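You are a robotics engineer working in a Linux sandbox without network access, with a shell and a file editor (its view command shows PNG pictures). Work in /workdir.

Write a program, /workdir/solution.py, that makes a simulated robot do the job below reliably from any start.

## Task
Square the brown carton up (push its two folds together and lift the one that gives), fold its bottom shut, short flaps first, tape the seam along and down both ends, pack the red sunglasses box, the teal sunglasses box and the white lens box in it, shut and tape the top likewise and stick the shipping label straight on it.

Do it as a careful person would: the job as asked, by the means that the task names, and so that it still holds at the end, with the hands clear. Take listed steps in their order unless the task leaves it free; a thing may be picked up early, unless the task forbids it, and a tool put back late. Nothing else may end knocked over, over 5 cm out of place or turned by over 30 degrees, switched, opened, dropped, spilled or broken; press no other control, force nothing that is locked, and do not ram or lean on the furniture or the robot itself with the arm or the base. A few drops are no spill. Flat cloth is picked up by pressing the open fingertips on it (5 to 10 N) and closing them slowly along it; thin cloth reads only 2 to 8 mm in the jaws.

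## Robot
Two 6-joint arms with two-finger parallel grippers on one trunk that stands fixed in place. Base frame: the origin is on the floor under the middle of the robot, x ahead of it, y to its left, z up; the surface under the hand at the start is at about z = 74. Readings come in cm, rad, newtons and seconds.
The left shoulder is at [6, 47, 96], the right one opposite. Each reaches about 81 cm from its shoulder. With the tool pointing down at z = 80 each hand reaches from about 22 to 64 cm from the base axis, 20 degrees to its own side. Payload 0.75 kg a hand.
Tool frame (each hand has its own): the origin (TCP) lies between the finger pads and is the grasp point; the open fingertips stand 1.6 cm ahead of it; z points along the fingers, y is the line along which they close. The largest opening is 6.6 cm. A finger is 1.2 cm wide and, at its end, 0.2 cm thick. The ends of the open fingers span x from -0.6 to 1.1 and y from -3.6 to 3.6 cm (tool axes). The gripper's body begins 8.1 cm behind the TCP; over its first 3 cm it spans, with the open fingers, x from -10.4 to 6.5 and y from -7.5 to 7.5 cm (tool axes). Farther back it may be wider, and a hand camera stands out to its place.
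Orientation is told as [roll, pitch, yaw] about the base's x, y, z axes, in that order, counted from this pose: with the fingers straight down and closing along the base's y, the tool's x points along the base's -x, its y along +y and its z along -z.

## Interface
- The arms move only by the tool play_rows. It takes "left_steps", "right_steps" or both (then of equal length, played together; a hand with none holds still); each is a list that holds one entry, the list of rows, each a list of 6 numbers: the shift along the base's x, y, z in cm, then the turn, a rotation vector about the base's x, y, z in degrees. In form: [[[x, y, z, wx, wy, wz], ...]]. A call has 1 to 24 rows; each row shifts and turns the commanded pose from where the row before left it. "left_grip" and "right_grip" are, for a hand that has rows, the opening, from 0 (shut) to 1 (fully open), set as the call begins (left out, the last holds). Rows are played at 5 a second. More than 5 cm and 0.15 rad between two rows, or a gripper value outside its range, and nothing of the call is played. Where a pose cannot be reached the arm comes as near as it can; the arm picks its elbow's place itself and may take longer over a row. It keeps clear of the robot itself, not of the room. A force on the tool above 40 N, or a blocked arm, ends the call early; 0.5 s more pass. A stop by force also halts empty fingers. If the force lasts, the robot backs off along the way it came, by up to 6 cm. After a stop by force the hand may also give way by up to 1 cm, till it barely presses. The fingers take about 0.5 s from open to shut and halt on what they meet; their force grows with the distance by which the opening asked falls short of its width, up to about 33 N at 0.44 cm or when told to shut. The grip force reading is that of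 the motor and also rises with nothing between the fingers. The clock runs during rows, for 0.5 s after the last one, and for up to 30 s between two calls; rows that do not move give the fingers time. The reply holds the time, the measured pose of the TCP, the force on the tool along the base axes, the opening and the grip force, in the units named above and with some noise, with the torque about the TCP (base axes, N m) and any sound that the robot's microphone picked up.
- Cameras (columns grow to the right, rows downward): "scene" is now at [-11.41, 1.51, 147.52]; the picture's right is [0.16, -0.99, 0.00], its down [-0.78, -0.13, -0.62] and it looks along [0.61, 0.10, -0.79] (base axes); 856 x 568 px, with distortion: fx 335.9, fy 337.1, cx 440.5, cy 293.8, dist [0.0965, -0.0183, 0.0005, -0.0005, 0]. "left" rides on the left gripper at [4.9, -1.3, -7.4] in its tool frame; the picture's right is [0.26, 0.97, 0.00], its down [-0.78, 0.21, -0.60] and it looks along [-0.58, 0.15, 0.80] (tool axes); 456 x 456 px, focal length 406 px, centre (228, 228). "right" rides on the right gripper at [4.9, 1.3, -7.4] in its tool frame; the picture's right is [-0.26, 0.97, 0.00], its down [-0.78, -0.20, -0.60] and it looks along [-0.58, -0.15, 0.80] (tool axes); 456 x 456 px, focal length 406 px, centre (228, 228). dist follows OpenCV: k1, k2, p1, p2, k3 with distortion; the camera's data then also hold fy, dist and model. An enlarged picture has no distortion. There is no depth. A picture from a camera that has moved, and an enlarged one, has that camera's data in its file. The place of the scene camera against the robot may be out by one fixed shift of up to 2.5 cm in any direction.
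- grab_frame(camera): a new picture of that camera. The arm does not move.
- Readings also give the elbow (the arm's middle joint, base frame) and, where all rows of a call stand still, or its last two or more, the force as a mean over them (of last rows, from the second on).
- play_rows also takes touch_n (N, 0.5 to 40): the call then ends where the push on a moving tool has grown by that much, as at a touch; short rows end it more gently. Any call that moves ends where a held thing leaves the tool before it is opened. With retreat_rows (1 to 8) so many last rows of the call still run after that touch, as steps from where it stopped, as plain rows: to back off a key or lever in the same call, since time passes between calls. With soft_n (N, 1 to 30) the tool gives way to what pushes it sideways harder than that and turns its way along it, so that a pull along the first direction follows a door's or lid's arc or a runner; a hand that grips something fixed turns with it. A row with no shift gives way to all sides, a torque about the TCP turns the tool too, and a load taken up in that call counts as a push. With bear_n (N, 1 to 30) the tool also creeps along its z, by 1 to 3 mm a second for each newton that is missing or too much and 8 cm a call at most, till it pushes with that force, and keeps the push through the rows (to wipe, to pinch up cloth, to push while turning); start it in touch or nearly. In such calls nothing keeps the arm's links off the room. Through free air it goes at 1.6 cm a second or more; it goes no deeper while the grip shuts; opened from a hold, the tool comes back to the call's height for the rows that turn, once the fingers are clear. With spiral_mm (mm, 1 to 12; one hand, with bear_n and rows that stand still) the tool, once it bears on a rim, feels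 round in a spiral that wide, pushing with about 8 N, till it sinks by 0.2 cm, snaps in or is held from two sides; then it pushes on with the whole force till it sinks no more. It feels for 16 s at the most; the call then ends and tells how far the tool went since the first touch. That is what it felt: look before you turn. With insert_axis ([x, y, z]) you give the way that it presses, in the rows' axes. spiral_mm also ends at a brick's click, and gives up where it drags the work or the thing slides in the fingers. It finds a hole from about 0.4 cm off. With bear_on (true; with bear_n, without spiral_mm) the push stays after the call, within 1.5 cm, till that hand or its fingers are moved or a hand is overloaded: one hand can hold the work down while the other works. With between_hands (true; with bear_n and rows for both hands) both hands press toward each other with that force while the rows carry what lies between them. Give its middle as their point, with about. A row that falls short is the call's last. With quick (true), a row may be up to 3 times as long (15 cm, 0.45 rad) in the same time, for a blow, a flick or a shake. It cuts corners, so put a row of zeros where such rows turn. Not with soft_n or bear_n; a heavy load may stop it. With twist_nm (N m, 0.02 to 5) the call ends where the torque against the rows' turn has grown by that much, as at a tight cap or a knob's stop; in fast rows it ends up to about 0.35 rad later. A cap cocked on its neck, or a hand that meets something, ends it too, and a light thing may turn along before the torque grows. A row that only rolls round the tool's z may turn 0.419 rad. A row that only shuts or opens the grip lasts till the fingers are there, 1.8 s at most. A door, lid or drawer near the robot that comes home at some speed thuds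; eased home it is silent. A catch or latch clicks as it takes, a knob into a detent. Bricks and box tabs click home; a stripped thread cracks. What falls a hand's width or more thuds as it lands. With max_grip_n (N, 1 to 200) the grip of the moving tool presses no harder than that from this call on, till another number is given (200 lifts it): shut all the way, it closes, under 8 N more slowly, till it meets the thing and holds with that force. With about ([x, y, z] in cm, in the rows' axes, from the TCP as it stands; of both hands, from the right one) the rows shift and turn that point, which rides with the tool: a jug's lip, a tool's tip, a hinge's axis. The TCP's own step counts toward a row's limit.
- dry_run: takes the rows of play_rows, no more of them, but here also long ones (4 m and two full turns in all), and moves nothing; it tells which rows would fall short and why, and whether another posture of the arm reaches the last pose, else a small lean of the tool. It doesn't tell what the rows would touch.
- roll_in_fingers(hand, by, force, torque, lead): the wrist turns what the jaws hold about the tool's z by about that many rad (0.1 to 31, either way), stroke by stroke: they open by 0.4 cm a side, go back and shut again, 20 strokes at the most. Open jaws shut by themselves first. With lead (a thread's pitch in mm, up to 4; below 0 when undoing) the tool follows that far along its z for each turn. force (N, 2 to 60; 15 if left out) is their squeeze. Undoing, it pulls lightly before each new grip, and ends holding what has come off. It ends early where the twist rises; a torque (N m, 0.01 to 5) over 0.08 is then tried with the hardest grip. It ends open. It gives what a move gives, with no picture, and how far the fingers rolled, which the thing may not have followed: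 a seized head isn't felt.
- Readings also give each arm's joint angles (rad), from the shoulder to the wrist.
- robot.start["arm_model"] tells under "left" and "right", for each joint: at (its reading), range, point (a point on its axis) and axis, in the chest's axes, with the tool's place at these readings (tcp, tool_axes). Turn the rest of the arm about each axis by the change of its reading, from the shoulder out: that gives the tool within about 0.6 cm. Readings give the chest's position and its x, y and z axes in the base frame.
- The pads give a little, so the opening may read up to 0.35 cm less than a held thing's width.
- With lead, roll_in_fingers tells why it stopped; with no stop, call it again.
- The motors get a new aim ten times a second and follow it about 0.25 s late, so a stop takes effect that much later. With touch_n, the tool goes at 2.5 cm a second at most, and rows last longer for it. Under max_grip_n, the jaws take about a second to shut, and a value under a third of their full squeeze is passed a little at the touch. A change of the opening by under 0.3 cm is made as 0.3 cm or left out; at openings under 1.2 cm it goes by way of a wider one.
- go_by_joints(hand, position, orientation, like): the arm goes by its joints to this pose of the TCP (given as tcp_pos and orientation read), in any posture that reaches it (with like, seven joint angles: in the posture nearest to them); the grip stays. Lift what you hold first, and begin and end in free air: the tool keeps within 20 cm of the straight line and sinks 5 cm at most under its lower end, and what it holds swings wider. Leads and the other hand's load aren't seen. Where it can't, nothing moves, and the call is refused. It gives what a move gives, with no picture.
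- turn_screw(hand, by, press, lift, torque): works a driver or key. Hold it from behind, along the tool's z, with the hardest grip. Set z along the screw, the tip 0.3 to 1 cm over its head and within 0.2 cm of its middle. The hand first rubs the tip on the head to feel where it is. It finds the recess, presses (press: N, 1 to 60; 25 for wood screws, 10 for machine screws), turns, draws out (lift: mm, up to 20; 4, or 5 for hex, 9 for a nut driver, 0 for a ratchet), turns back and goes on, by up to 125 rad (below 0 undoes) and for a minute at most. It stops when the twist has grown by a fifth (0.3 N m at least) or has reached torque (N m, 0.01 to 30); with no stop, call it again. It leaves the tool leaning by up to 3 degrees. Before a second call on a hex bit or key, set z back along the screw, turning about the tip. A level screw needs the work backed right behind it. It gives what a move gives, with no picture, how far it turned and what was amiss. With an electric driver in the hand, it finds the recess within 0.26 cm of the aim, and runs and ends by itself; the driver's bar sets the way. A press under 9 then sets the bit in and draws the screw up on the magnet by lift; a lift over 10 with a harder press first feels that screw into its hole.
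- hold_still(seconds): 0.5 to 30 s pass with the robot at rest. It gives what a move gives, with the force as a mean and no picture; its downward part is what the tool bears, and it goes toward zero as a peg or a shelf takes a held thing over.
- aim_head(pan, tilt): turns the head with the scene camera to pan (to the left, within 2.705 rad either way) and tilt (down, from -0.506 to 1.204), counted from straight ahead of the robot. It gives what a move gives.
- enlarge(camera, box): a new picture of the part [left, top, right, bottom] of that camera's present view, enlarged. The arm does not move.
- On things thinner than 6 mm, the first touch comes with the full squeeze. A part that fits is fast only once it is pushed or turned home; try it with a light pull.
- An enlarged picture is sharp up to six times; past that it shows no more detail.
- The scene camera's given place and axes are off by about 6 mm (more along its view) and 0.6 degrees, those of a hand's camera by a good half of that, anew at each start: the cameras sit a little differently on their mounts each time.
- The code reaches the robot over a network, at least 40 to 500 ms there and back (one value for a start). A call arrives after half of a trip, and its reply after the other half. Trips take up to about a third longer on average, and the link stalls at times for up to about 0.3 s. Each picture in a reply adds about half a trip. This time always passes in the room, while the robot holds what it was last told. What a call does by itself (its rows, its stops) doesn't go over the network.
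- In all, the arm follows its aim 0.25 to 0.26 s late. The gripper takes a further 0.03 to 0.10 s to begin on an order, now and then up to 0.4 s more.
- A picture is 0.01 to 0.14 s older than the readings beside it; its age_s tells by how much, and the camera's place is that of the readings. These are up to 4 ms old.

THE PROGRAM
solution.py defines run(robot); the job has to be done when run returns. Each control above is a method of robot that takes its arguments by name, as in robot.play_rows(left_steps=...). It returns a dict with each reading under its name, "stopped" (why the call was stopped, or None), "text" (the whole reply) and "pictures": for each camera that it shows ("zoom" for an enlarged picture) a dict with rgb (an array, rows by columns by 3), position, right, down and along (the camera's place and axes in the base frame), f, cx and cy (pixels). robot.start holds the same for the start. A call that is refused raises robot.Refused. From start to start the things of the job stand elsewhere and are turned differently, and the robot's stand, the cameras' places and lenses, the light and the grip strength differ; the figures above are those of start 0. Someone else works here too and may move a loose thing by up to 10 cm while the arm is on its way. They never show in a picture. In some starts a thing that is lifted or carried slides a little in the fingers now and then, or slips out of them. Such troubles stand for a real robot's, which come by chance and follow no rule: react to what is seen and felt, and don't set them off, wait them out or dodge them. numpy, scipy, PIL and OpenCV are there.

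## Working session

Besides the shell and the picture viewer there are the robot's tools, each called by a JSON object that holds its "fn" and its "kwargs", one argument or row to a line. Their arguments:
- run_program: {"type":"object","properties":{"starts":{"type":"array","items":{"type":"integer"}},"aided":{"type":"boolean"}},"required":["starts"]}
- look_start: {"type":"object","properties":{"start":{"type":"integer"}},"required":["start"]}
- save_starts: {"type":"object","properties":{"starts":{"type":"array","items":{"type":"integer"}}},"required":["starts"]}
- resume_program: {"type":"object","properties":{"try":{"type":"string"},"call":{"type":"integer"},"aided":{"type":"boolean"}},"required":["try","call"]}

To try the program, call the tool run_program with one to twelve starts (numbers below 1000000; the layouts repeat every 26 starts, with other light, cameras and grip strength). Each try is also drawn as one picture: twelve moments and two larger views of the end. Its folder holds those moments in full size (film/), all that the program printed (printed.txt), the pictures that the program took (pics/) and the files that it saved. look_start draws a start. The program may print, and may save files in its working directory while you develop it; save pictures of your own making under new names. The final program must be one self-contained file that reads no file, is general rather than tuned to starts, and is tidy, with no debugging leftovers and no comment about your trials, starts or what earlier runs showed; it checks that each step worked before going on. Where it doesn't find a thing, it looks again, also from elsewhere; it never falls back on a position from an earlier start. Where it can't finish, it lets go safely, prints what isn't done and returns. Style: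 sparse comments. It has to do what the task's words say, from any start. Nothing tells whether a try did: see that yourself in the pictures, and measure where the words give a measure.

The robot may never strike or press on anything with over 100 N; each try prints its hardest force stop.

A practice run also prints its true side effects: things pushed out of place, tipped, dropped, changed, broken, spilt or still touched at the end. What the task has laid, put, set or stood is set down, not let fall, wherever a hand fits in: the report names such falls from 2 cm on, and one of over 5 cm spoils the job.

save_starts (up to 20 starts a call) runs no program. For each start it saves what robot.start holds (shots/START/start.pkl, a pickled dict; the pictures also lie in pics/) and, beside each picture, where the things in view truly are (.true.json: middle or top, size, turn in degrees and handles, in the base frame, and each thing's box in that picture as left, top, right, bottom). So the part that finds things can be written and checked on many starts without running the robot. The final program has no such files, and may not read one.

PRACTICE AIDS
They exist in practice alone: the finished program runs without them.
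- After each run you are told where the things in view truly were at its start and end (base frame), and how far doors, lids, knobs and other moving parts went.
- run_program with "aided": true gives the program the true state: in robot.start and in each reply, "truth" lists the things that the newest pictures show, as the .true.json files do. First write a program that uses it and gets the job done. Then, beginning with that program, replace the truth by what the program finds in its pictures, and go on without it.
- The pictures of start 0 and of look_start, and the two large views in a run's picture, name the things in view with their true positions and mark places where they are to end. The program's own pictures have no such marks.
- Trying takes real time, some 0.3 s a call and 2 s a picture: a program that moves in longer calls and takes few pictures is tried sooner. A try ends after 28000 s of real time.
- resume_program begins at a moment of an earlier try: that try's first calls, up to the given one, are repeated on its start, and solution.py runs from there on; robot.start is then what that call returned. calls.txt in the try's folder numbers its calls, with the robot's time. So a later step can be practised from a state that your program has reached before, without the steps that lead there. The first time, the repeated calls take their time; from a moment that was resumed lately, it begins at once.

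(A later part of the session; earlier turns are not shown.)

```bash
cd /workdir && sed -n 285,345p src/50_job.py; cat src/60_tape.py
```

```text
        p, way, Q = level(K.middle, TABLE + 1.2), level(goal.centre - K.middle, 0), turn(EZ, goal.yaw - K.yaw)
        options = []
        for roll, lean in product(range(0, 360, 30), (0, 15, 30, -15, -30)):
            R = leaning(K.yaw + roll, lean)
            options.append((abs(lean) / 30, [tip(p + 7 * EZ, R), tip(p, R), tip(p + way, Q @ R), tip(p + way + 7 * EZ, Q @ R)]))
        path = self.plan("right", options, self.around("carton"), 6.0)
        self.approach({"right": path}, 6.0)
        rig.move({"right": shifted(path[1], 1.5 * EZ)}, speed=8)
        rig.touch("right", -4 * EZ)
        rig.move({"right": shifted(path[2], rig.aim["right"][0] - path[1][0])}, speed=5, bear_n=6)
        rig.nudge("right", 7 * EZ)

    def open_up(self, height):
        """Pushes the folds together and lifts the right one. The height of that push has to be right within millimetres."""
        K, rig = self.carton, self.rig
        a, foot = K.a, K.foot + 2.5 * K.up
        stop, start, crease = foot - 13.2 * a, foot + 30.6 * a, foot + 12 * a + 0.4 * EZ
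        upright = Carton.lying(K.foot - a, K.yaw, 84).blocks()
        options = []
        for yaw, lean, roll in product(range(-60, 61, 20), (18, 25, 32, 39, 46), range(0, 360, 45)):
            R = leaning(K.yaw + yaw, lean, roll)
            cost = 6 * max(0, -0.12 - slope(R, a)) + abs(yaw) / 200
            for more in (0, 10, 20):
                late = tip(stop, turn(K.up, -more) @ R)
                if cost < 2 and clearance(arm_balls("left", *late), upright) > -0.3:
                    options.append((cost + more / 60, [tip(stop + 8 * EZ, R), tip(stop, R), late]))
                    break
        left = self.plan("left", options, self.around("carton"))

        def lifting(t):
            R = leaning(K.yaw + 180, np.interp(t, [15, 50, 80], [23, 45, 52]))
            return tip(crease + np.interp(t, [10, 45], [14.3, 15.3]) * (cos(t) * a + sin(t) * EZ), R)

        R = lifting(0)[1]
        self.approach({"right": [tip(start + 9 * EZ, R), tip(start, R), lifting(50), lifting(85)], "left": left}, 0)
        rig.move({"left": shifted(left[1], 2 * EZ), "right": tip(start + 2.5 * EZ, R)}, speed=8)
        ground = [rig.touch(side, -5 * EZ) for side in SIDES]
        if any(p is None or abs(p[2] - TABLE) > 1.6 for p in ground):
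            raise Trouble("no table beside the carton")
        self.eye.calibrate(*SIDES)
        floor, lift = rig.tip("right")[2], height + 0.45

        def lag():
            return (rig.pose("right")[0] - rig.aim["right"][0]) @ a

        def span():
            return norm(rig.tip("right") - rig.tip("left"))

        for _ in range(6):
            ready = tip(level(start, floor + lift), R)
            rig.move({"right": [tip(level(start, floor - 0.8), R), ready]}, speed=2)
            rig.nudge("right", -5.5 * a, speed=3)
            pushed, above = rig.aim["right"], rig.tip("right")[2] - floor
            note("push", round(above, 2), round(lag(), 2))
            if -0.15 < above - height < 0.25 and lag() > 1.0:
                flat = span()
                rig.move({"right": [shifted(pushed, 4 * EZ), lifting(25), lifting(35)]}, speed=3)
                note("lift", round(lag(), 2), round(flat, 1), round(span() - flat, 2), rig.force("right"))
                if span() < flat - 0.7:
                    break
                rig.move({"right": [lifting(25), shifted(pushed, 4 * EZ), pushed]}, speed=3)

    # ------------------------------------------------------------ the tape

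    def take_gun(self):
        rig = self.rig
        self.find_gun()
        gun = self.items["gun"]
        at = gun.at(*GUN_GRIP), gun.axes @ GUN_TAKEN
        self.enter("right", [shifted(at, 9 * EZ), at], 4.6)
        down = self.reach_down("right", at, 7)
        hub = self.eye.hub(self.eye.hand("right"))
        note("hub", hub, gun.at(*GUN_PARTS[1][0]), self.eye.hub(self.eye.zoom(gun.centre, 20)))
        if down:
            rig.settle("right", at[0])
            rig.grip("right", 0, max_grip_n=200)
            note("gap gun", rig.gap("right"))
        if abs(rig.gap("right") - GUN_HANDLE[1]) > 0.7:
            rig.grip("right", 4.6)
            rig.nudge("right", 9 * EZ, speed=6)
            raise Trouble("the tape gun isn't where it was")
        self.gun_place = self.items.pop("gun"), rig.aim["right"]
        rig.nudge("right", 15 * EZ, speed=5)
        rig.load["right"] = np.c_[(GUN_BALLS[:, :3] - GUN_GRIP) @ GUN_HELD, GUN_BALLS[:, 3]]

    def return_gun(self):
        rig, (gun, at) = self.rig, self.gun_place
        self.enter("right", [shifted(at, 15 * EZ), at])
        rig.move({"right": shifted(at, 6 * EZ)}, speed=6)
        rig.move({"right": at}, speed=2)
        self.eye.show("gun down", gun.centre, 16)
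        rig.grip("right", 4.6)
        rig.load["right"], self.items["gun"] = np.zeros((0, 4)), gun
        rig.nudge("right", 10 * EZ, speed=6)

    def hold_seam(self, stroke):
        """Presses both long flaps shut with the left fingers, near the end that is taped last."""
        rig, (way, across, _) = self.rig, stroke.axes.T
        gun = np.vstack([rig.balls("right", stroke.pose(x, 0, 1, rise), 2.2) for x, rise in ((-13, 100), (-7, 92), (-2, 85))])
        options = []
        for lean, q, x in product((20, 30, 40, 50), (1, -1), (7, 8.5, 10)):
            R = tool(-cos(lean) * EZ - sin(lean) * way, q * across)
            options.append((lean / 60 + (x - 7) / 6, [tip(stroke.place(x, 0, z), R) for z in (9, 3, 0)]))
        hold = self.plan("left", options, self.around("carton"), OPEN, [gun])
        self.enter("left", hold, OPEN)
        rig.move({"left": hold[1]}, speed=5)
        rig.move({"left": shifted(hold[2], 0.5 * EZ)}, speed=3, gaps={"left": 4.0})
        rig.move({"left": shifted(hold[2], -2.2 * EZ)}, speed=3, gaps={"left": 3.0})
        self.carton.flaps = dict.fromkeys(FLAPS, 90.0)

    def hold_beside(self, stroke):
        """Holds the carton down beside the seam."""
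        rig, (way, across, _) = self.rig, stroke.axes.T
        gun = np.vstack([rig.balls("right", pose) for pose in stroke.path()[3:]])
        options = []
        for lean, aside, q, x in product((20, 30, 40, 50), range(-30, 31, 15), (1, -1), (-3, 0, 3, 6)):
            R = tool(-cos(lean) * EZ + sin(lean) * across + sin(aside) * way, q * way)
            options.append((lean / 80 + abs(aside) / 60, [tip(stroke.place(x, -6.3, z), R) for z in (5, 0)]))
        hold = self.plan("left", options, self.around("carton"), 4.0, [gun])
        rig.nudge("left", 4 * EZ + 2 * way, speed=5)
        self.enter("left", hold, 4.0)
        rig.move({"left": shifted(hold[1], -1.6 * EZ)}, speed=4)

    def lay_tape(self, stroke):
        """Rolls up one end, along the seam and down the other end. The roller's readings tell where the edges are."""
        self.enter("right", stroke.path())
        for _ in range(3):
            stroke.step(0, 0.8 * np.clip(-6.5 - stroke.read()[2], -8, 8))
        wall = stroke.press(1)
        stroke.climb(-2.0, 1)
        at = stroke.climb(2.4)
        at = stroke.step(wall + 2.9 - at[0], 0.5, 86)
        at = stroke.step(wall + 2.9 - at[0], 2.0 - stroke.aim[2])
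        for x, rise in ((wall + 2.9, 86), (wall + 2.9, 86), (wall + 2.1, 86), (-9, 86), (-6, 84), (-3, 82), (0, 75), (3, 66), (6, 55), (8.5, 44), (10, 35)):
            if at[2] < -2.2:
                raise Trouble("the roller has left the top")
            at = stroke.step(x - at[0], at[2] - stroke.aim[2] + np.interp(rise, [35, 86], [-1.2, 0.0]), rise)
            note("along", at, stroke.aim, self.rig.force("right"))
            if x == -3:
                self.hold_beside(stroke)
                at = stroke.read()
        top = at[2]
        while at[2] > top - 0.55 and at[0] < stroke.END + 3:
            at = stroke.step(0.6, rise=33)
        note("edge", at, stroke.aim)
        stroke.step(1.5, -2.0)
        stroke.press(-1)
        stroke.climb(top - 7.3, -1)
        stroke.climb(top - 3.0, -1)
        stroke.climb(top + 1.2)
        stroke.step(0, 6)
        self.eye.show("taped", stroke.origin, 20)
        self.rig.nudge("left", 6 * EZ, speed=6)
        self.rest("left")
        self.rig.move({"right": [stroke.pose(x, 0, 9, rise) for x, rise in ((8, 45), (0, 70), (-12, 90))]}, speed=10, turning=20)

    def tape_holds(self, stroke):
        """Whether there is tape all along the seam and down both ends."""
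        way, across, _ = stroke.axes.T
        view, end = self.eye.zoom(stroke.origin, 20), Carton.LONG + Carton.BOARD
        found = self.eye.tape_on(view, [stroke.place(x, 0, 0) for x in range(-11, 12, 2)] + [stroke.place(end, 0, -z) for z in (1, 3)], across)
        if found.all():
            view = self.peek("right", stroke.place(-end, 0, -2), unit(EZ - way), 24)
            found = self.eye.tape_on(view, [stroke.place(-end, 0, -z) for z in (1, 3)], across)
        note("tape", found.astype(int))
        return found.all()

    # ------------------------------------------------------------ moving the shut carton

    def clasp(self, steps, swings):
        """Takes the carton by its ends, between two finger pads, and carries it through the steps.

        Each gives the point between the pads, the carton's turn about the upright and the part of the hands' roll."""
        K, rig, ends = self.carton, self.rig, self.ends("short")
        axis = np.cross(EZ, K.b * np.sign(K.b[0]))

        def options(side):
            _, u, _ = K.hinge(*ends[side])
            for first, swing, q in product(range(-60, 16, 15), swings, (1, -1)):
                R = tool(sin(50) * u - cos(50) * EZ, q * (cos(50) * u + sin(50) * EZ))
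                path = []
                for p, yaw, part in steps:
                    S = turn(EZ, yaw) @ turn(axis, first + part * swing) @ R
                    path.append(tip(p - 12.36 * turn(EZ, yaw) @ u + OPEN / 2 * q * S[:, 1], S))
                ready = shifted(path[0], -2.5 * u)
                cost = (swings[0] - swing) / 50 + abs(first + 0.4 * swings[0]) / 100
                yield cost, [shifted(ready, 5 * EZ), ready] + path + [shifted(path[-1], -3 * turn(EZ, yaw) @ u)], u, (first, swing, q)

        plan = self.pair(options, self.around("carton"), OPEN)
        paths, inward = ({s: plan[s][i] for s in SIDES} for i in (0, 1))
        self.approach(paths, OPEN)
        rig.move({s: paths[s][1] for s in SIDES}, speed=6)
        for s in SIDES:
            rig.settle(s, paths[s][1][0])
        spans = []
        while len(spans) < 3 or spans[-3] - spans[-1] > 0.5 or spans[-1] > 2.5:
            if len(spans) > 10:
                raise Trouble("the carton isn't between the hands")
            rig.move({s: shifted(rig.aim[s], (0.5 if spans else 1.5) * inward[s]) for s in SIDES}, speed=3)
            spans.append(sum((paths[s][2][0] - rig.pose(s)[0]) @ inward[s] for s in SIDES))
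        lag = {s: rig.aim[s][0] - paths[s][2][0] for s in SIDES}
        for i, (_, yaw, _) in enumerate(steps[1:] + steps[-1:]):
            rig.move({s: shifted(paths[s][3 + i], turn(EZ, yaw) @ lag[s]) for s in SIDES}, speed=4, turning=15)
            self.eye.show("clasp %d" % i, K.middle, 24)
        rig.move({s: shifted(rig.aim[s], 7 * EZ) for s in SIDES})

    def shift(self, goal):
        K = self.carton
        yaw = wrap(goal.yaw - K.yaw, 180)
        self.clasp([(K.middle + t * level(goal.middle - K.middle, 0) + z * EZ, t * yaw, 0) for t, z in ((0, 2), (0, 4), (0.5, 4), (1, 4), (1, 1.5))], (0,))
        self.carton = Carton(level(goal.middle, K.middle[2]), heading(K.yaw + yaw), flaps=K.flaps)

    def tip_over(self):
        """Lifts the carton by a top corner of each end and rolls it onto its side."""
        K = self.carton
        away = K.b * np.sign(K.b[0])
        axis, edge = np.cross(EZ, away), level(self.place - 9.6 * away, TABLE)
        start = K.top - 6.3 * away - 2.3 * EZ
        over = [edge + turn(axis, t - 90) @ (16.8 * away + 15.2 * EZ) for t in (32, 45, 60, 76, 90)]
        steps = [(start, 0), (start + 4 * EZ, 0.25), (level((start + over[0]) / 2, over[0][2] + 1.5), 0.6), (over[0] + 1.5 * EZ, 1)] + [(p, 1) for p in over[1:]]
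        self.clasp([(p, 0, part) for p, part in steps], (75, 60, 45, 30))
        self.carton = Carton.lying(edge + 13.6 * away, azimuth(away) - 90, 90, True)
```

```bash
cd /workdir && cat lg.sh; ./lg.sh 213 233 081_start5 | cut -c1-200; echo; ./lg.sh 396 431 081_start3 | cut -c1-200; ./lg.sh 525 549 081_start3 | cut -c1-200; ls runs/081_start5 runs/081_start5/film
```

```text
#!/bin/bash
# lg.sh from to [run]
cd /workdir; d=${3:+$(ls -d runs/$3*|tail -1)}; d=${d:-$(ls -d runs/*|tail -1)}
sed -n "$1,$2p" $d/log.txt | sed 's/  */ /g; s/\[ /[/g; s/\. / /g; s/\.\]/]/g; s/ \]/]/g; s/play_ //' | cut -c1-230
207 R d[-10.6 -14.6 12] tip[42 -23.8 118.9] F[3 0 1] g3.0 
208 go_by {'hand': 'right'} R d[0 0 0] tip[38.3 -42.5 106] F[-4 1 -3] g3.0 
209 R d[-12 -8.9 -0.1] tip[26.8 -51.5 106.2] F[3 -1 1] g3.0 
210 enlar {'camera': 'scene'} 
MARK shut
211 L d[0 0 0] tip[27.2 52.6 105.9] F[0 -1 1] g0.0 
212 R d[0 0 0] tip[26.7 -51.5 106.1] F[2 -1 1] g3.0 
213 enlar {'camera': 'scene'} 
214 {'left_grip': 0.76} L d[0 0 -0] tip[27.2 52.6 105.9] F[-1 1 -1] g5.0 
215 L d[14.8 -43.9 -4] tip[41.9 8.7 101.4] F[-5 5 -2] g5.0 
216 {'right_grip': 0.76} R d[0 -0 -0] tip[26.6 -51.5 106.1] F[2 -1 1] g5.0 
217 R d[18.2 33.9 -3.4] tip[44.8 -17.9 102.4] F[-5 -5 -2] g5.0 
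218 enlar {'camera': 'scene'} 
219 L d[-0.8 -1.2 -5.3] tip[41.2 7.2 95.6] F[2 -2 2] g5.0 R d[0.8 -0.5 -5.4] tip[45.7 -18.2 97.4] F[1 0 1] g5.0 
220 L d[-0.2 -0.1 1.5] tip[40.9 7.2 97] F[-4 3 -2] g5.0 
221 R d[0.1 0 0.3] tip[45.6 -18.3 97.3] F[-3 -2 -1] g5.0 
222 {'left_grip': 0.0, 'right_grip': 0.0, 'max_grip_n': 200} L d[0 -0 -0] tip[40.9 7.1 97.1] F[-3 3 -2] g0.0 R d[0 0 0] tip[45.6 -18.3 97.3] F[-0 1 2] g0.2 
223 L d[-2.6 -0.6 3.9] tip[38.9 6.5 100.7] F[-2 2 -2] g0.0 R d[0.2 0.1 4.9] tip[45.8 -17.8 100.7] F[-2 -1 -4] g0.2 
224 hold_ {'seconds': 10} L d[0 0 0] tip[38.9 6.4 100.9] F[-0 1 -0] g0.0 R d[0 0 0] tip[45.9 -17.8 101.1] F[-0 0 -2] g0.2 
225 L d[-4.1 -10.2 -0] tip[34.6 -3.8 101.4] F[-4 7 -3] g0.0 R d[6.1 -4.9 -0] tip[51.8 -22.7 101.8] F[-6 -2 -4] g0.2 
226 L d[-0 -0 -5] tip[34.7 -3.9 94.7] F[3 -6 1] g0.0 R d[0 -0 -5] tip[52.1 -22.8 97.3] F[4 1 12] g0.2 

384 R d[-0 0 -3.7] tip[42.7 -1.5 100.2] F[5 -1 14] g0.3 
385 {'touch_n': 7} R d[-0 0 -5] tip[42.8 -1.5 100.2] F[-4 -2 -1] g0.3 STOP stopped in row 7 (right hand): the force on the tool changed by as much as was asked; the commanded pose now lies on the row'
386 {'touch_n': 7} R d[-0.1 0 -5] tip[42.8 -1.5 100.2] F[-4 -1 -1] g0.3 STOP stopped in row 4 (right hand): the force on the tool changed by as much as was asked; the commanded pose now lies on the ro
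387 {'right_grip': 0.45} R d[0 0 0] tip[42.8 -1.5 100.2] F[4 2 1] g3.0 
388 R d[2.9 -5.3 3.5] tip[45.7 -6.6 103.6] F[-2 -1 -1] g3.0 
MARK stand
389 L d[0 0 0] tip[26.1 51.4 106.1] F[-2 -0 -1] g0.0 
390 R d[0 -0 2.5] tip[45.7 -6.7 106.3] F[-5 -2 -2] g3.0 
391 R d[-18.2 -17.7 11.4] tip[28.3 -24.2 118.4] F[2 0 0] g3.0 
392 go_by {'hand': 'right'} R d[0 0 0] tip[31.7 -43.3 105.4] F[1 0 -2] g3.0 
393 R d[-4.2 -8.9 0] tip[27.7 -52.4 105.9] F[3 -0 1] g3.0 
394 enlar {'camera': 'scene'} 
MARK shut
395 L d[0 0 0] tip[26.1 51.4 106.1] F[1 -0 0] g0.0 
396 R d[0 0 0] tip[27.7 -52.4 105.9] F[2 -1 0] g3.0 
397 enlar {'camera': 'scene'} 
398 {'left_grip': 0.76} L d[0 0 -0] tip[26 51.4 106.1] F[1 -1 1] g4.9 
399 L d[9.1 -42.2 -3.5] tip[34.6 9.3 102.4] F[-3 4 -2] g4.9 
400 {'right_grip': 0.76} R d[0 -0 -0] tip[27.6 -52.3 105.9] F[1 -1 -1] g5.0 
401 R d[16 37.1 -3.2] tip[43.7 -15.4 102.6] F[-2 -4 -2] g5.0 
402 enlar {'camera': 'scene'} 
403 L d[-1.4 -1.1 -5.2] tip[33.5 7.4 100.3] F[6 -4 30] g5.2 R d[0.9 -0.3 -5.4] tip[44.5 -15.5 97.6] F[0 1 2] g5.0 
404 L d[-0.2 0.2 -1.5] tip[33.4 7.2 100.1] F[-2 3 -2] g6.3 STOP stopped in row 2 (left hand): the force on the tool passed its limit at 40 N (the readings are from after the stop); the commanded pose 
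405 {'left_grip': 1.0} L d[0 0 -0] tip[33.4 7.2 100.1] F[-3 2 -1] g6.6 
406 {'right_grip': 1.0} R d[0 0 0] tip[44.5 -15.5 97.5] F[-1 -0 -1] g6.5 
407 L d[-7.8 43.9 6.5] tip[26.4 51.2 107.2] F[2 0 1] g6.6 
408 go_by {'hand': 'left'} L d[0 0 0] tip[26.1 51.4 106.3] F[1 0 2] g6.6 
409 R d[-16.9 -36.7 8.7] tip[27.5 -52.2 106.8] F[2 -2 2] g6.5 
MARK shut
410 L d[0 0 0] tip[26 51.4 106.2] F[0 1 1] g6.6 
411 R d[0 0 0] tip[27.4 -52.2 106.8] F[2 -0 1] g6.5 
412 enlar {'camera': 'scene'} 
413 {'left_grip': 0.76} L d[0 0 -0] tip[26 51.4 106.2] F[-0 1 1] g5.0 
414 L d[9.8 -42 -3.4] tip[35.4 9.5 102.4] F[-4 4 -1] g5.0 
415 {'right_grip': 0.76} R d[0 -0 -0] tip[27.4 -52.2 106.8] F[1 0 -0] g5.0 
416 R d[14.7 36.7 -3.2] tip[42.2 -15.5 103.2] F[-2 -3 -3] g5.0 
505 enlar {'camera': 'scene'} 
506 {'left_grip': 0.0} L d[0 0 -0] tip[26.3 51.4 106.1] F[1 0 0] g0.0 
507 L d[20.4 -45 -1] tip[46.8 6 104.8] F[-4 2 -0] g0.0 
508 L d[-4.4 -11.6 -1.7] tip[42.2 -5.8 103.2] F[-2 3 -1] g0.0 
509 {'right_grip': 0.0} R d[0 -0 -0] tip[27.3 -52 106.8] F[0 0 0] g0.0 
510 R d[3.9 3.4 -0] tip[30.9 -48.9 106.9] F[-3 -1 -2] g0.0 
511 go_by {'hand': 'right'} R d[0 0 0] tip[44.9 -42 111.6] F[-3 0 -2] g0.0 
512 R d[-12.1 25.6 -8.1] tip[32.1 -16.2 103.6] F[0 -1 0] g0.0 
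513 enlar {'camera': 'scene'} 
514 L d[-2.9 -3.1 -12.6] tip[39.9 -9.5 93.4] F[0 1 11] g0.0 R d[2.8 3.2 -12.5] tip[35.2 -12.7 92.8] F[-2 -2 16] g0.0 
515 hold_ {'seconds': 12} L d[0 0 0] tip[39.9 -9.5 93.3] F[0 3 13] g0.0 R d[0 0 0] tip[35.3 -12.7 92.8] F[-2 -3 19] g0.0 
516 L d[2.9 3.1 12.6] tip[42.2 -6.4 100.5] F[0 0 -2] g0.0 R d[-2.8 -3.2 12.5] tip[32.1 -16.2 101.8] F[-0 -0 -2] g0.0 
MARK shut
517 L d[-7.9 51.8 3.3] tip[34.8 46.3 106.4] F[2 0 1] g0.0 
518 L d[-8.1 4.8 -0.7] tip[26.5 51.3 106.1] F[2 1 1] g0.0 
519 R d[9.2 -14.6 8.2] tip[42.1 -30.8 110.8] F[-0 -0 -1] g0.0 
520 go_by {'hand': 'right'} R d[0 0 0] tip[31.2 -41.4 105.9] F[-0 -1 -1] g0.0 
521 R d[-3.8 -10.9 0] tip[27.7 -52.3 106] F[2 -0 1] g0.0 
522 enlar {'camera': 'scene'} 
MARK tape
523 L d[0 0 0] tip[26.3 51.3 106.1] F[1 1 0] g0.0 
524 R d[0 0 0] tip[27.7 -52.3 106] F[2 0 0] g0.0 
525 enlar {'camera': 'scene'} 
526 enlar {'camera': 'scene'} 
527 grab_ {'camera': 'scene'} 
runs/081_start5:
calls.txt
film
film.png
log.txt
mark_0.pkl
mark_109.pkl
mark_142.pkl
mark_153.pkl
mark_204.pkl
mark_210.pkl
mark_228.pkl
mark_237.pkl
mark_244.pkl
mark_251.pkl
mark_258.pkl
mark_80.pkl
notes.txt
pics
printed.txt
solution.py

runs/081_start5/film:
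00_0s.png
01_27s.png
02_66s.png
03_91s.png
04_142s.png
05_205s.png
06_244s.png
07_292s.png
08_364s.png
09_429s.png
10_509s.png
11_591s.png
```

View /workdir/runs/081_start5/film.png

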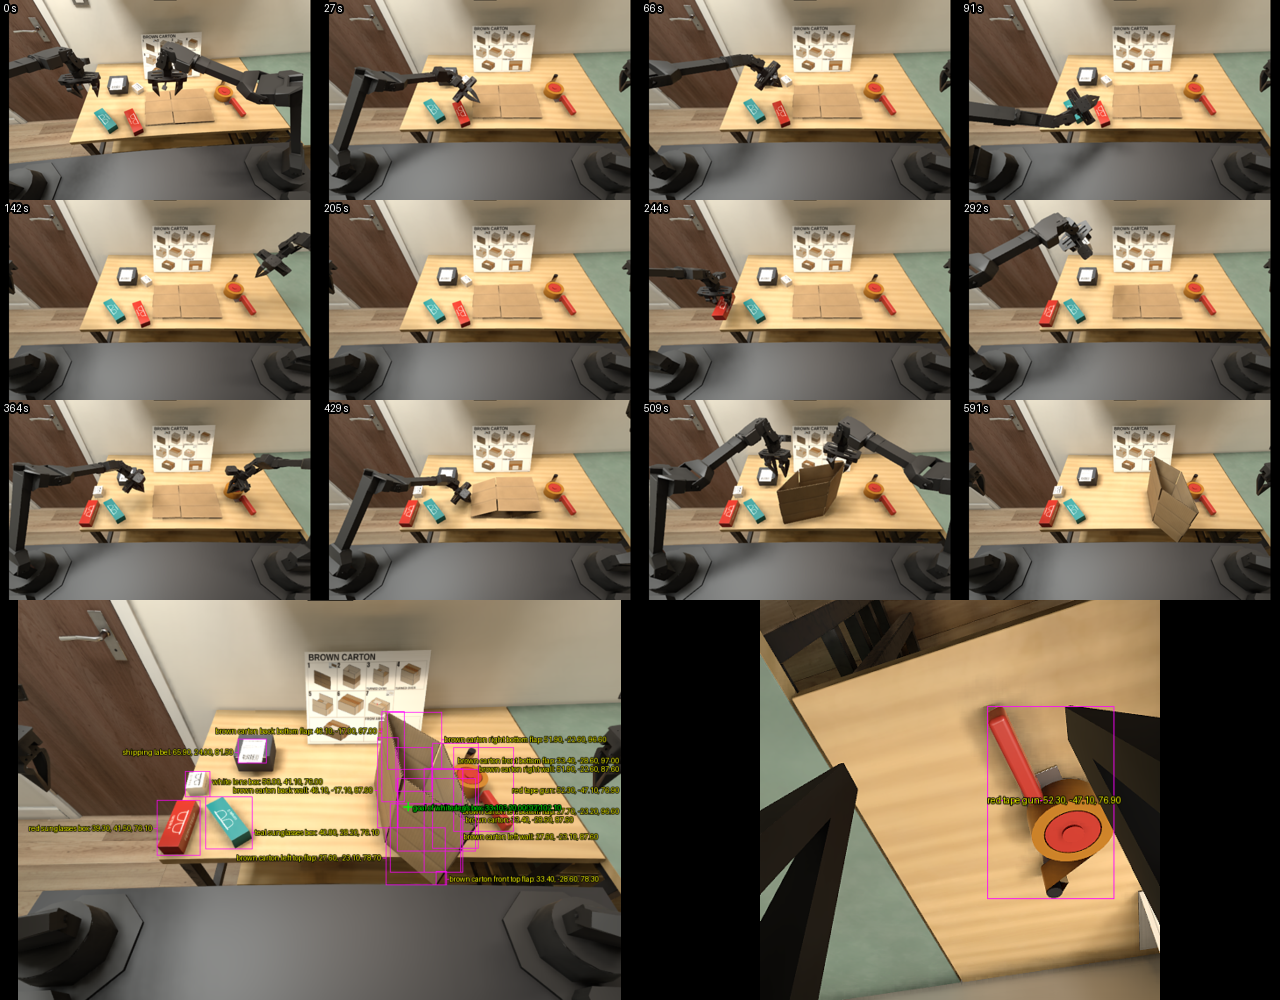

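```bash
cd /workdir && ./lg.sh 262 310 081_start3 | cut -c1-170; ./lg.sh 545 565 081_start3 | cut -c1-330; ls runs/081_start3/pics | tr '\n' ' ' | cut -c1-3000 | tail -c 1500
```

```text
253 enlar {'camera': 'scene'} 
254 R d[15.8 4.4 -17.8] tip[42.7 -47.4 88.4] F[-3 0 1] g0.0 
255 R d[2.3 0.9 -5.9] tip[44.9 -46.3 82.6] F[-3 0 1] g0.0 
256 L d[23.4 -37.5 -15.5] tip[49.4 13.8 90.5] F[-2 2 1] g0.0 
257 L d[-4 -14.8 -9.2] tip[45.4 -1.3 81.3] F[-3 3 2] g0.0 
258 enlar {'camera': 'scene'} 
259 L d[0 -0.1 -5.9] tip[45.4 -1.4 75.6] F[-2 1 2] g0.0 R d[-0 -0 -6.5] tip[45.3 -46.4 76.5] F[-1 1 1] g0.0 
260 {'touch_n': 7} L d[0.1 -0.1 -5.5] tip[45.4 -1.5 74.2] F[0 -2 1] g0.0 STOP stopped in row 6 (left hand): the force on the tool changed by as much as was asked; the com
261 {'touch_n': 7} L d[0 -0.1 -4.1] tip[45.4 -1.6 74.2] F[2 -4 3] g0.0 STOP stopped in row 5 (left hand): the force on the tool changed by as much as was asked; the comma
262 {'touch_n': 7} R d[-0 -0 -5.6] tip[45.4 -46.4 74.1] F[-1 0 3] g0.0 STOP stopped in row 9 (right hand): the force on the tool changed by as much as was asked; the comm
263 {'touch_n': 7} R d[-0 -0 -3.3] tip[45.4 -46.4 74.1] F[-4 0 2] g0.0 STOP stopped in row 4 (right hand): the force on the tool changed by as much as was asked; the comm
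264 R d[-0.1 -0.1 0.8] tip[44.9 -46.3 74.2] F[2 0 -2] g0.0 
265 R d[0 5.5 0] tip[45.1 -42.6 74.2] F[3 -13 -1] g0.0 
266 R d[-0 -5.5 -0] tip[44.9 -46.3 74.6] F[-1 0 -1] g0.0 
267 R d[0 -0 0.3] tip[44.7 -46.3 74.4] F[2 0 -2] g0.0 
268 R d[0 5.5 0] tip[45.1 -42.5 74.4] F[2 -12 -1] g0.0 
269 R d[-0.1 0.5 7.3] tip[44.9 -40.7 81.6] F[2 -5 -1] g0.0 
270 R d[-0 1.9 2.5] tip[44.9 -38.7 84.4] F[-0 -6 -0] g0.0 
271 L d[-0 0 0] tip[46.3 -0.7 74.2] F[1 6 3] g0.0 R d[0 2.5 1.8] tip[45.5 -36.5 86.8] F[1 -7 4] g0.0 
272 R d[0 6 1.8] tip[45.8 -29.9 90.3] F[-0 -7 15] g0.1 
273 hold_ {'seconds': 3} L d[0 0 0] tip[46.3 -0.7 74.2] F[0 8 4] g0.0 R d[0 0 0] tip[45.8 -29.8 90.3] F[-2 -6 12] g0.0 
274 R d[0.1 -11.4 -8.6] tip[45.7 -41.7 80.9] F[0 -3 3] g0.0 
275 R d[0 -6.5 7.6] tip[45.1 -47.7 86.5] F[-0 0 -2] g0.0 
276 enlar {'camera': 'scene'} 
277 enlar {'camera': 'scene'} 
278 {'right_grip': 0.83} R d[0 -0 0] tip[45.2 -47.8 86.8] F[3 -0 -1] g5.5 
279 R d[-8.2 20 3.4] tip[37.2 -27.2 91.3] F[3 0 -2] g5.5 
280 R d[-5.4 4.5 -0.7] tip[32.6 -22.5 91.3] F[2 1 -4] g5.5 
281 R d[-0.5 -0.3 -4.4] tip[31.9 -23 87.5] F[-1 0 2] g5.5 
282 go_by {'hand': 'right'} R d[0 0 0] tip[31.8 -22.9 87] F[-0 -0 2] g5.5 
283 enlar {'camera': 'scene'} 
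284 R d[5 0.1 -7] tip[36.5 -22.7 80.1] F[-2 0 2] g5.5 
285 {'right_grip': 0.0, 'max_grip_n': 200} R d[0.4 -0 1.9] tip[37 -22.7 81.1] F[0 0 -3] g0.0 
286 {'right_grip': 0.0} R d[0 0 -0] tip[37 -22.7 81.1] F[-0 0 -3] g0.0 
287 R d[-0.3 13.9 10.7] tip[36.9 -9.3 91] F[0 -1 -3] g0.0 
288 hold_ {'seconds': 10} L d[0 0 0] tip[45.5 -1.5 74.2] F[1 0 0] g0.0 R d[0 0 0] tip[37 -9.1 91.3] F[1 1 -2] g0.0 
289 L d[-0.2 7.9 10] tip[45.2 5.9 83.2] F[2 -3 -2] g0.0 R d[0.1 -0 5] tip[37.2 -9.1 95.8] F[1 -1 -3] g0.0 
290 L d[-10.1 38.1 19.6] tip[35.6 44.4 104.2] F[3 -0 1] g0.0 
291 L d[-9.1 6.4 2.9] tip[26.5 51.4 107.5] F[3 1 1] g0.0 
292 go_by {'hand': 'left'} L d[0 0 0] tip[26.1 51.5 106.1] F[3 1 1] g0.0 
293 R d[7.6 7.9 6.1] tip[43.4 -1.1 102.3] F[-4 -2 -1] g0.0 
294 R d[-0 -0 -3.7] tip[43.3 -1.2 99.1] F[1 0 1] g0.0 
295 {'touch_n': 7} R d[-0 -0 -5.1] tip[43.3 -1.2 93.8] F[-1 -1 1] g0.0 
296 {'right_grip': 0.45} R d[0 -0 -0] tip[43.3 -1.3 93.7] F[-2 -1 1] g3.0 
297 R d[2.9 -5.3 3.5] tip[46.1 -6.4 95] F[-1 -0 -1] g3.0 
MARK stand
298 L d[0 0 0] tip[26 51.5 106] F[3 0 -0] g0.0 
299 R d[-8.3 -34.3 8.4] tip[39 -41.4 104.5] F[4 1 1] g3.0 
300 R d[-11.1 -10.3 0.8] tip[27.8 -52 105.8] F[2 0 1] g3.0 
523 L d[0 0 0] tip[26.3 51.3 106.1] F[1 1 0] g0.0 
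524 R d[0 0 0] tip[27.7 -52.3 106] F[2 0 0] g0.0 
525 enlar {'camera': 'scene'} 
526 enlar {'camera': 'scene'} 
527 grab_ {'camera': 'scene'} 
528 enlar {'camera': 'scene'} 
529 {'right_grip': 0.7} R d[0 -0 -0] tip[27.6 -52.3 106] F[2 0 2] g4.6 
530 go_by {'hand': 'right'} R d[0 0 0] tip[43.6 -56.7 84.2] F[1 -1 0] g4.6 
531 R d[0 0 0] tip[43.6 -56.8 84.1] F[-1 -0 0] g4.6 
532 R d[-0.2 0.3 -2.2] tip[43.4 -56.7 81.9] F[0 0 1] g4.6 
533 {'touch_n': 9} R d[0 0.3 -7.2] tip[42.9 -56.2 74.6] F[-1 0 2] g4.6 
534 grab_ {'camera': 'right'} 
535 enlar {'camera': 'scene'} 
536 R d[0.4 -0.1 0.3] tip[43.2 -56.3 74.7] F[-2 0 0] g4.6 
537 {'right_grip': 0.0, 'max_grip_n': 200} R d[0 0 0] tip[43.3 -56.2 74.6] F[-3 0 2] g2.2 
538 R d[0.6 -0.5 15.5] tip[43.4 -56.6 88.3] F[1 -1 -6] g2.2 
539 {'left_grip': 1.0} L d[0 0 -0] tip[26.2 51.3 106.1] F[1 0 0] g6.6 
540 L d[17.4 -29.9 -0.8] tip[43.7 21.7 105.3] F[-3 2 -1] g6.6 
541 L d[-10.9 -26.3 -4.1] tip[33 -4.9 101] F[-1 5 -1] g6.6 
542 L d[0.1 0 -6] tip[33.2 -5.1 96] F[1 -2 5] g6.6 
543 {'left_grip': 0.61} L d[0 0 -2.5] tip[33.2 -5.3 93.9] F[1 -0 7] g4.0 
m.png 167_zoom.json 167_zoom.png 168_scene.json 168_scene.png 169_zoom.json 169_zoom.png 170_scene.json 170_scene.png 171_zoom.json 171_zoom.png 172_scene.json 172_scene.png 173_zoom.json 173_zoom.png 174_zoom.json 174_zoom.png 175_zoom.json 175_zoom.png 183_zoom.json 183_zoom.png 200_zoom.json 200_zoom.png 211_zoom.json 211_zoom.png 212_zoom.json 212_zoom.png 213_scene.json 213_scene.png 214_zoom.json 214_zoom.png 215_scene.json 215_scene.png 216_zoom.json 216_zoom.png 217_scene.json 217_scene.png 218_zoom.json 218_zoom.png 219_zoom.json 219_zoom.png 220_zoom.json 220_zoom.png 223_zoom.json 223_zoom.png 235_zoom.json 235_zoom.png 236_scene.json 236_scene.png 237_zoom.json 237_zoom.png 238_scene.json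 238_scene.png 239_zoom.json 239_zoom.png 240_scene.json 240_scene.png 241_zoom.json 241_zoom.png 242_zoom.json 242_zoom.png 243_zoom.json 243_zoom.png 246_zoom.json 246_zoom.png 254_zoom.json 254_zoom.png 281_zoom.json 281_zoom.png 290_zoom.json 290_zoom.png 296_zoom.json 296_zoom.png 315_zoom.json 315_zoom.png 316_zoom.json 316_zoom.png 323_zoom.json 323_zoom.png 342_zoom.json 342_zoom.png 343_zoom.json 343_zoom.png 350_zoom.json 350_zoom.png 369_zoom.json 369_zoom.png 370_zoom.json 370_zoom.png 380_zoom.json 380_zoom.png 387_zoom.json 387_zoom.png 392_zoom.json 392_zoom.png 411_zoom.json 411_zoom.png 412_zoom.json 412_zoom.png 419_zoom.json 419_zoom.png 441_zoom.json 441_zoom.png 444_zoom.json 444_zoom.png 449_zoom.json 449_zoom.png 460_zoom.json 460_zoom.png 465_zoom.json 465
```

```bash
cd /workdir && cat src/10_core.py
```

```text
"""Squares up a carton, shuts and tapes it, packs it and labels it. Lengths are in cm, angles in degrees."""
from itertools import product

import cv2
import numpy as np
from scipy import ndimage
from scipy.optimize import least_squares, minimize
from scipy.spatial.transform import Rotation

TABLE, TABLE_DEPTH = 74.0, 70.0
EX, EY, EZ = np.eye(3)
DOWN = np.diag([-1.0, 1.0, -1.0])
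SIDES = ("left", "right")
OPEN = 6.6


class Trouble(Exception):
    """A step did not work."""


class NoWay(Trouble):
    """An arm can't get there."""


class Slipped(Trouble):
    """What a hand held has left it."""


# ---------------------------------------------------------------- geometry

def vec(*v):
    return np.array(v, float)


def norm(v):
    return float(np.linalg.norm(v))


def unit(v):
    return np.asarray(v, float) / (norm(v) + 1e-12)


def sin(deg):
    return np.sin(np.radians(deg))


def cos(deg):
    return np.cos(np.radians(deg))


def spin(w):
    return cv2.Rodrigues(np.radians(np.asarray(w, float)))[0]


def turn(axis, deg):
    return spin(unit(axis) * deg)


def rotvec(R):
    return np.degrees(Rotation.from_matrix(R).as_rotvec())


def wrap(a, period=360.0):
    return (a + period / 2) % period - period / 2


def heading(deg):
    return vec(cos(deg), sin(deg), 0)


def azimuth(v):
    return float(np.degrees(np.arctan2(v[1], v[0])))


def level(p, z):
    return vec(p[0], p[1], z)


def tool(z, y):
    """Tool axes with the fingers along z, closing as nearly as possible along y."""
    z = unit(z)
    y = unit(y - z * np.dot(y, z))
    return np.column_stack([np.cross(y, z), y, z])


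def leaning(yaw, lean, roll=0.0):
    """Fingers down, leaning toward the heading yaw; without roll the hand camera is below."""
    return turn(EZ, yaw) @ turn(EY, -lean) @ DOWN @ turn(EZ, roll)


def tip(p, R):
    """The pose that puts the fingertips at p."""
    return p - 1.6 * R[:, 2], R


def shifted(pose, d):
    return pose[0] + d, pose[1]


def backed(pose, d):
    return shifted(pose, -d * pose[1][:, 2])


def between(path, cm=3.0, deg=6.0):
    yield path[0]
    for (p, R), (q, S) in zip(path, path[1:]):
        w = rotvec(S @ R.T)
        n = int(max(norm(q - p) / cm, norm(w) / deg)) + 1
        for t in np.arange(1, n + 1) / n:
            yield p + t * (q - p), spin(t * w) @ R


# ---------------------------------------------------------------- the arms

SHOULDER = {"left": vec(6, 47, 96), "right": vec(6, -47, 96)}
UPPER, FORE, HAND, CRANK = 30.594, 30.0, 20.0, 11.31
LIMITS = np.array([[-175, 175], [-104, 70], [16, 178], [-175, 175], [-105, 126], [-175, 175]], float)
SENSE = {"left": vec(-1, 1, 1, -1, 1, -1), "right": np.ones(6)}
FLANGE = np.array([[0, 0, -1.0], [0, 1, 0], [1, 0, 0]])


def elbow(side, q):
    return SHOULDER[side] + UPPER * (heading(q[0]) * sin(q[1] + CRANK) + EZ * cos(q[1] + CRANK))


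def forearm(q):
    return turn(EZ, q[0]) @ turn(EY, q[1] + q[2] - 90)


def reached(side, q):
    F = forearm(q)
    R = F @ turn(EX, q[3]) @ turn(EY, q[4]) @ turn(EX, q[5]) @ FLANGE.T
    return elbow(side, q) + FORE * F[:, 0] + HAND * R[:, 2], R


def postures(side, p, R):
    """The two elbow-up sets of joint angles of a pose, and the reach that is left."""
    w = p - HAND * R[:, 2] - SHOULDER[side]
    d = norm(w)
    bend = np.degrees(np.arccos(np.clip((d * d - UPPER ** 2 - FORE ** 2) / (2 * UPPER * FORE), -1, 1)))
    upper = np.degrees(np.arctan2(np.hypot(w[0], w[1]), w[2]) - np.arctan2(FORE * sin(bend), UPPER + FORE * cos(bend)))
    arm = [azimuth(w), upper - CRANK, bend + CRANK]
    M = forearm(arm).T @ R @ FLANGE
    a, b, c = np.degrees([np.arctan2(M[1, 0], -M[2, 0]), np.arccos(np.clip(M[0, 0], -1, 1)), np.arctan2(M[0, 1], M[0, 2])])
    return [vec(*arm, a, b, c), vec(*arm, wrap(a + 180), -b, wrap(c + 180))], UPPER + FORE - d


def within(side, p, R):
    """The pose itself, or the nearest that the arm reaches."""
    w = p - HAND * R[:, 2] - SHOULDER[side]
    return p - unit(w) * max(0.0, norm(w) - UPPER - FORE + 0.5), R


def margin(side, path, q):
    """The least room that the joints keep along a path begun in the posture q, and the last posture."""
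    least = 90.0
    for p, R in between(path):
        both, spare = postures(side, p, R)
        both = [q + wrap(c - q) for c in both]
        step = [np.abs(c - q)[3:].sum() for c in both]
        q = both[int(np.argmin(step))]
        least = min(least, (q - LIMITS[:, 0]).min(), (LIMITS[:, 1] - q).min(), 10 * (spare - 0.4), 110 - min(step), abs(q[4]))
    return least, q


def roomiest(side, path):
    """The most room that a path can be followed with, and the posture to begin it in."""
    return max(((margin(side, path, q)[0], q) for q in postures(side, *path[0])[0]), key=lambda m: m[0])


def arm_balls(side, p, R, gap=0.0, tips=False):
    """Hand and forearm as balls (x, y, z, radius); the last two centimetres of the fingers only with tips."""
    finger = [(0.3, 0.7)] * tips + [(3.2, 0.9), (5.3, 1.4), (7.6, 1.8)]
    hand = [(-0.1 * d, k * (gap / 2 + 0.8 * r), 1.6 - d, r) for k in (-1, 1) for d, r in finger]
    hand += [(x, y, -9.8, 1.8) for x in (-0.7, 0.7) for y in (-5.7, -2.9, 0, 2.9, 5.7)]
    hand += [(x, y, -10.2, 2.0) for x in (-8.4, -5.4) for y in (-0.6, 0.6)]
    hand += [(4.9, -1.3 if side == "left" else 1.3, -8.0, 1.7), (0, 0, -13.5, 3.4), (0, 0, -17, 3.4), (0, 0, -20.5, 3.6)]
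    balls = np.array(hand)
    balls[:, :3] = p + balls[:, :3] @ R.T
    fore = np.linspace(p - HAND * R[:, 2], elbow(side, postures(side, p, R)[0][0]), 6)[1:]
    return np.vstack([balls, np.c_[fore, np.full(5, 3.4)]])


def block(centre, axes, size):
    return np.asarray(centre, float), np.asarray(axes, float), np.asarray(size, float) / 2


STAND = [block((-13, 0, 41.7), np.eye(3), (60, 200, 83.4))] + [block(p - 6 * EZ, np.eye(3), (13, 13, 16)) for p in SHOULDER.values()]


def distance(points, box):
    centre, axes, half = box
    d = np.abs((points - centre) @ axes) - half
    return np.linalg.norm(np.maximum(d, 0), axis=-1) + np.minimum(d.max(-1), 0)


def clearance(balls, blocks, other=None):
    least = (balls[:, 2] - balls[:, 3]).min() - TABLE + 0.8
    for box in blocks:
        least = min(least, (distance(balls[:, :3], box) - balls[:, 3]).min())
    if other is not None:
        apart = np.linalg.norm(balls[:, None, :3] - other[:, :3], axis=2) - balls[:, None, 3] - other[:, 3]
        least = min(least, apart.min() - 2.0)
    return least


def merit(side, path, blocks, gap=0.0, others=None, floor=-9.0):
    """How well a path suits an arm, up to 2: the lesser of its clearance and a tenth of its joints' room."""
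    least = min(2.0, *(postures(side, p, R)[1] - 0.4 for p, R in path))
    for i, (p, R) in enumerate(path):
        if least < floor:
            return least
        other = None if others is None else others[min(i, len(others) - 1)]
        least = min(least, clearance(arm_balls(side, p, R, gap), blocks, other))
    return least if least < floor else min(least, roomiest(side, path)[0] / 10)


def choose(side, options, blocks, gap=0.0, others=None):
    """Of the options (cost, path, anything), the one whose merit exceeds its cost most; its merit comes first."""
    best, score = None, -np.inf
    for option in sorted(options, key=lambda o: o[0]):
        if 2.0 - option[0] <= score:
            break
        m = merit(side, option[1], blocks, gap, others, score + option[0])
        if m - option[0] > score:
            best, score = (m, *option[1:]), m - option[0]
    return best


class Rig:
    """Moves the arms. Readings and orders are in the motors' terms; all else is corrected for the joints' offsets."""

    def __init__(self, robot):
        self.robot, self.state = robot, robot.start
        self.order, self.lost = {s: self.reading(s) for s in SIDES}, set()
        self.offsets = dict.fromkeys(SIDES, np.zeros(6))
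        self.load = dict.fromkeys(SIDES, np.zeros((0, 4)))

    def reading(self, side):
        R = Rotation.from_euler("xyz", self.state[side + "_orientation"]).as_matrix() @ DOWN
        return vec(*self.state[side + "_tcp_pos"]), R

    def angles(self, side, pose):
        return postures(side, *pose)[0][int(self.joints(side)[4] < 0)]

    def corrected(self, side, pose, way=1):
        return reached(side, self.angles(side, pose) + way * self.offsets[side])

    def pose(self, side):
        return self.corrected(side, self.reading(side))

    @property
    def aim(self):
        return {s: self.corrected(s, self.order[s]) for s in SIDES}

    def tip(self, side):
        p, R = self.pose(side)
        return p + 1.6 * R[:, 2]

    def force(self, side):
        return vec(*self.state[side + "_wrist_force"])

    def gap(self, side):
        return self.state[side + "_finger_gap"]

    def joints(self, side):
        q = np.degrees(np.delete(self.state[side + "_joint angles"], 2))
        return q * SENSE[side] + self.offsets[side]

    def balls(self, side, pose=None, gap=None, tips=False):
        """An arm and what it holds, as it stands or at a pose."""
        p, R = pose or self.pose(side)
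        load = np.c_[p + self.load[side][:, :3] @ R.T, self.load[side][:, 3]]
        return np.vstack([arm_balls(side, p, R, self.gap(side) if gap is None else gap, tips), load])

    def move(self, paths, speed=12.0, turning=35.0, gaps=None, **options):
        """Follows a pose or a list of poses with each hand named. With touch_n it tells whether it was stopped."""
        paths = {s: p if isinstance(p, list) else [p] for s, p in paths.items()}
        rows, at = {s: [] for s in paths}, dict(self.order)
        for k in range(max(map(len, paths.values()))):
            legs = {}
            for s, path in paths.items():
                p, R = self.corrected(s, within(s, *path[min(k, len(path) - 1)]), -1)
                legs[s], at[s] = np.r_[p - at[s][0], rotvec(R @ at[s][1].T)], (p, R)
            seconds = max(max(norm(d[:3]) / speed, norm(d[3:]) / turning) for d in legs.values())
            n = max(1, int(np.ceil(5 * seconds - 1e-6)))
            for s, d in legs.items():
                rows[s] += [(d / n).tolist()] * n
        for i in range(0, max(map(len, rows.values())), 24):
            call = {s + "_steps": [r[i:i + 24]] for s, r in rows.items()}
            call.update({s + "_grip": float(np.clip(g / OPEN, 0, 1)) for s, g in (gaps or {}).items()})
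            self.state = self.robot.play_rows(**call, **options)
            stop, short = self.state["stopped"] or "", "out of reach" in self.state["text"]
            if "as much as was asked" in stop and not short:
                for s in paths:
                    (p, R), (q, S) = self.order[s], at[s]
                    t = (self.reading(s)[0] - p) @ (q - p) / (norm(q - p) ** 2 + 1e-9)
                    self.order[s] = p + t * (q - p), spin(t * rotvec(S @ R.T)) @ R
                self.lost.update(paths)
                return True
            if stop or short:
                self.order.update({s: self.reading(s) for s in paths})
                self.lost.update(paths)
                raise (Slipped if "left the tool" in stop else Trouble)(stop) if stop else NoWay("a pose is out of reach")
        self.order = at
        if "bear_n" in options:
            self.order.update({s: self.reading(s) for s in paths})
            self.lost.update(paths)
        return False

    def nudge(self, side, d, **options):
        return self.move({side: shifted(self.aim[side], d)}, **options)

    def grip(self, side, gap, **options):
        self.move({side: self.aim[side]}, gaps={side: gap}, **options)

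    def wait(self, seconds):
        self.state = self.robot.hold_still(seconds=seconds)

    def settle(self, side, p):
        """Takes up the lag that the joints' friction leaves."""
        lag = p - self.pose(side)[0]
        if norm(lag) > 0.15:
            self.nudge(side, lag * min(1.0, 1.5 / norm(lag)), speed=4)

    def touch(self, side, d, newtons=7):
        """Feels along d; friction can pass for a touch, so it takes two stops at one place. Gives the fingertips' place."""
        end, way, last = self.tip(side) + d, unit(d), None
        for _ in range(12):
            left = (end - self.tip(side)) @ way
            if left < 0.1:
                return None
            if self.nudge(side, (left + 0.6) * way, speed=2, touch_n=newtons):
                if last is not None and (self.tip(side) - last) @ way < 0.2:
                    break
                last = self.tip(side)
        return self.tip(side)

    def hop(self, side, q, halvings=3):
        p, R = reached(side, q - self.offsets[side])
        like = np.radians(np.insert((q - self.offsets[side]) * SENSE[side], 2, 0))
        try:
            self.state = self.robot.go_by_joints(hand=side, position=p.tolist(), like=like.tolist(),
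                                                 orientation=Rotation.from_matrix(R @ DOWN).as_euler("xyz").tolist())
        except self.robot.Refused as refusal:
            if not halvings:
                raise Trouble(str(refusal))
            self.hop(side, (self.joints(side) + q) / 2, halvings - 1)
            return self.hop(side, q, halvings - 1)
        if self.state["stopped"]:
            self.order[side] = self.reading(side)
            raise (Slipped if "left the tool" in self.state["stopped"] else Trouble)(self.state["stopped"])
        self.order[side] = p, R
        self.lost.discard(side)

    def travel(self, side, path, blocks, gap=None):
        """Goes through free air to the first pose of a path, in a posture that can follow the whole of it."""
        for _ in range(2):
            try:
                return self.route(side, path, blocks, gap)
            except NoWay:
                q = self.joints(side)
                q[1:3] += max(0, 40 - q[2]) * vec(-0.6, 1)
                self.hop(side, np.clip(q, LIMITS[:, 0] + 8, LIMITS[:, 1] - 8))
        self.route(side, path, blocks, gap)

    def route(self, side, path, blocks, gap):
        other = self.balls(SIDES[side == "left"])

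        def free(q):
            return clearance(self.balls(side, reached(side, q), gap, True), blocks, other)

        for _ in range(3):
            pose = self.pose(side)
            ways = [2.5 * way for way in (0 * EZ, EZ, -pose[1][:, 2])]
            rooms = [clearance(self.balls(side, shifted(pose, 2 * way), None, True), blocks, other) for way in ways]
            if rooms[0] > 1.2 or max(rooms) < rooms[0] + 0.5:
                break
            self.nudge(side, ways[int(np.argmax(rooms))], speed=8)
        now = self.joints(side)
        room, goal = roomiest(side, path)
        for q in postures(side, *path[0])[0]:
            if q[4] * now[4] > 0 and margin(side, path, q)[0] >= min(room, 20):
                goal = q
        gap = self.gap(side) if gap is None else gap
        if gap < self.gap(side) - 0.3 or gap > self.gap(side) + 0.3 and free(now) > 1:
            self.grip(side, gap)

        def steps(a, b):
            return np.linspace(a, b, int(np.abs((b - a) * [1.6, 1.6, 1.4, 1, 1, 0.8]).max() / 7) + 2)[1:]

        def raised(q, yaw, reach):
            return np.r_[yaw, postures(side, SHOULDER[side] + vec(reach, 0, 12), DOWN)[0][0][1:3], q[3:]]

        def lifted(q, height):
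            p, R = reached(side, q)
            both, spare = postures(side, p + height * EZ, R)
            return min((q + wrap(c - q) for c in both), key=lambda c: np.abs(c - q).sum())

        routes = [[goal]] if goal[4] * now[4] > 0 else []
        for height in (4, 8) if routes else ():
            route = [lifted(now, height), lifted(goal, height), goal]
            routes += [route] * all((LIMITS[:, 0] + 3 < q).all() and (q < LIMITS[:, 1] - 3).all() for q in route)
        for reach in (42, 34, 26):
            up, down = raised(now, now[0], reach), raised(goal, goal[0], reach)
            if goal[4] * now[4] > 0:
                routes += [[down, goal], [up, goal], [up, down, goal]]
            routes += [[up, raised(now, now[0] / 3, reach), raised(goal, now[0] / 3, reach), down, goal]]
        needed = min(3.0, free(now) - 0.3, free(goal) - 0.3)
        scores = []
        for route in routes:
            scores.append(min(free(q) for a, b in zip([now] + route, route) for q in steps(a, b)))
            if scores[-1] >= needed:
                break
        if max(scores) < min(needed, 0):
            raise NoWay("no free way for the %s arm" % side)
        route, poses = routes[int(np.argmax(scores))], []
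        pace = dict(speed=10, turning=20) if len(self.load[side]) else dict(speed=24, turning=42)
        for a, b in zip([now] + route, route):
            if a[4] * b[4] > 0 and min(abs(a[4]), abs(b[4])) > 12:
                poses += [reached(side, q) for q in steps(a, b)]
                continue
            if poses:
                self.move({side: poses}, **pace)
            poses = []
            self.hop(side, b)
        self.move({side: poses + [path[0]]}, **pace)
        if gap > self.gap(side) + 0.3:
            self.grip(side, gap)
        if side in self.lost and free(goal) > 1.5:
            self.hop(side, goal)
```

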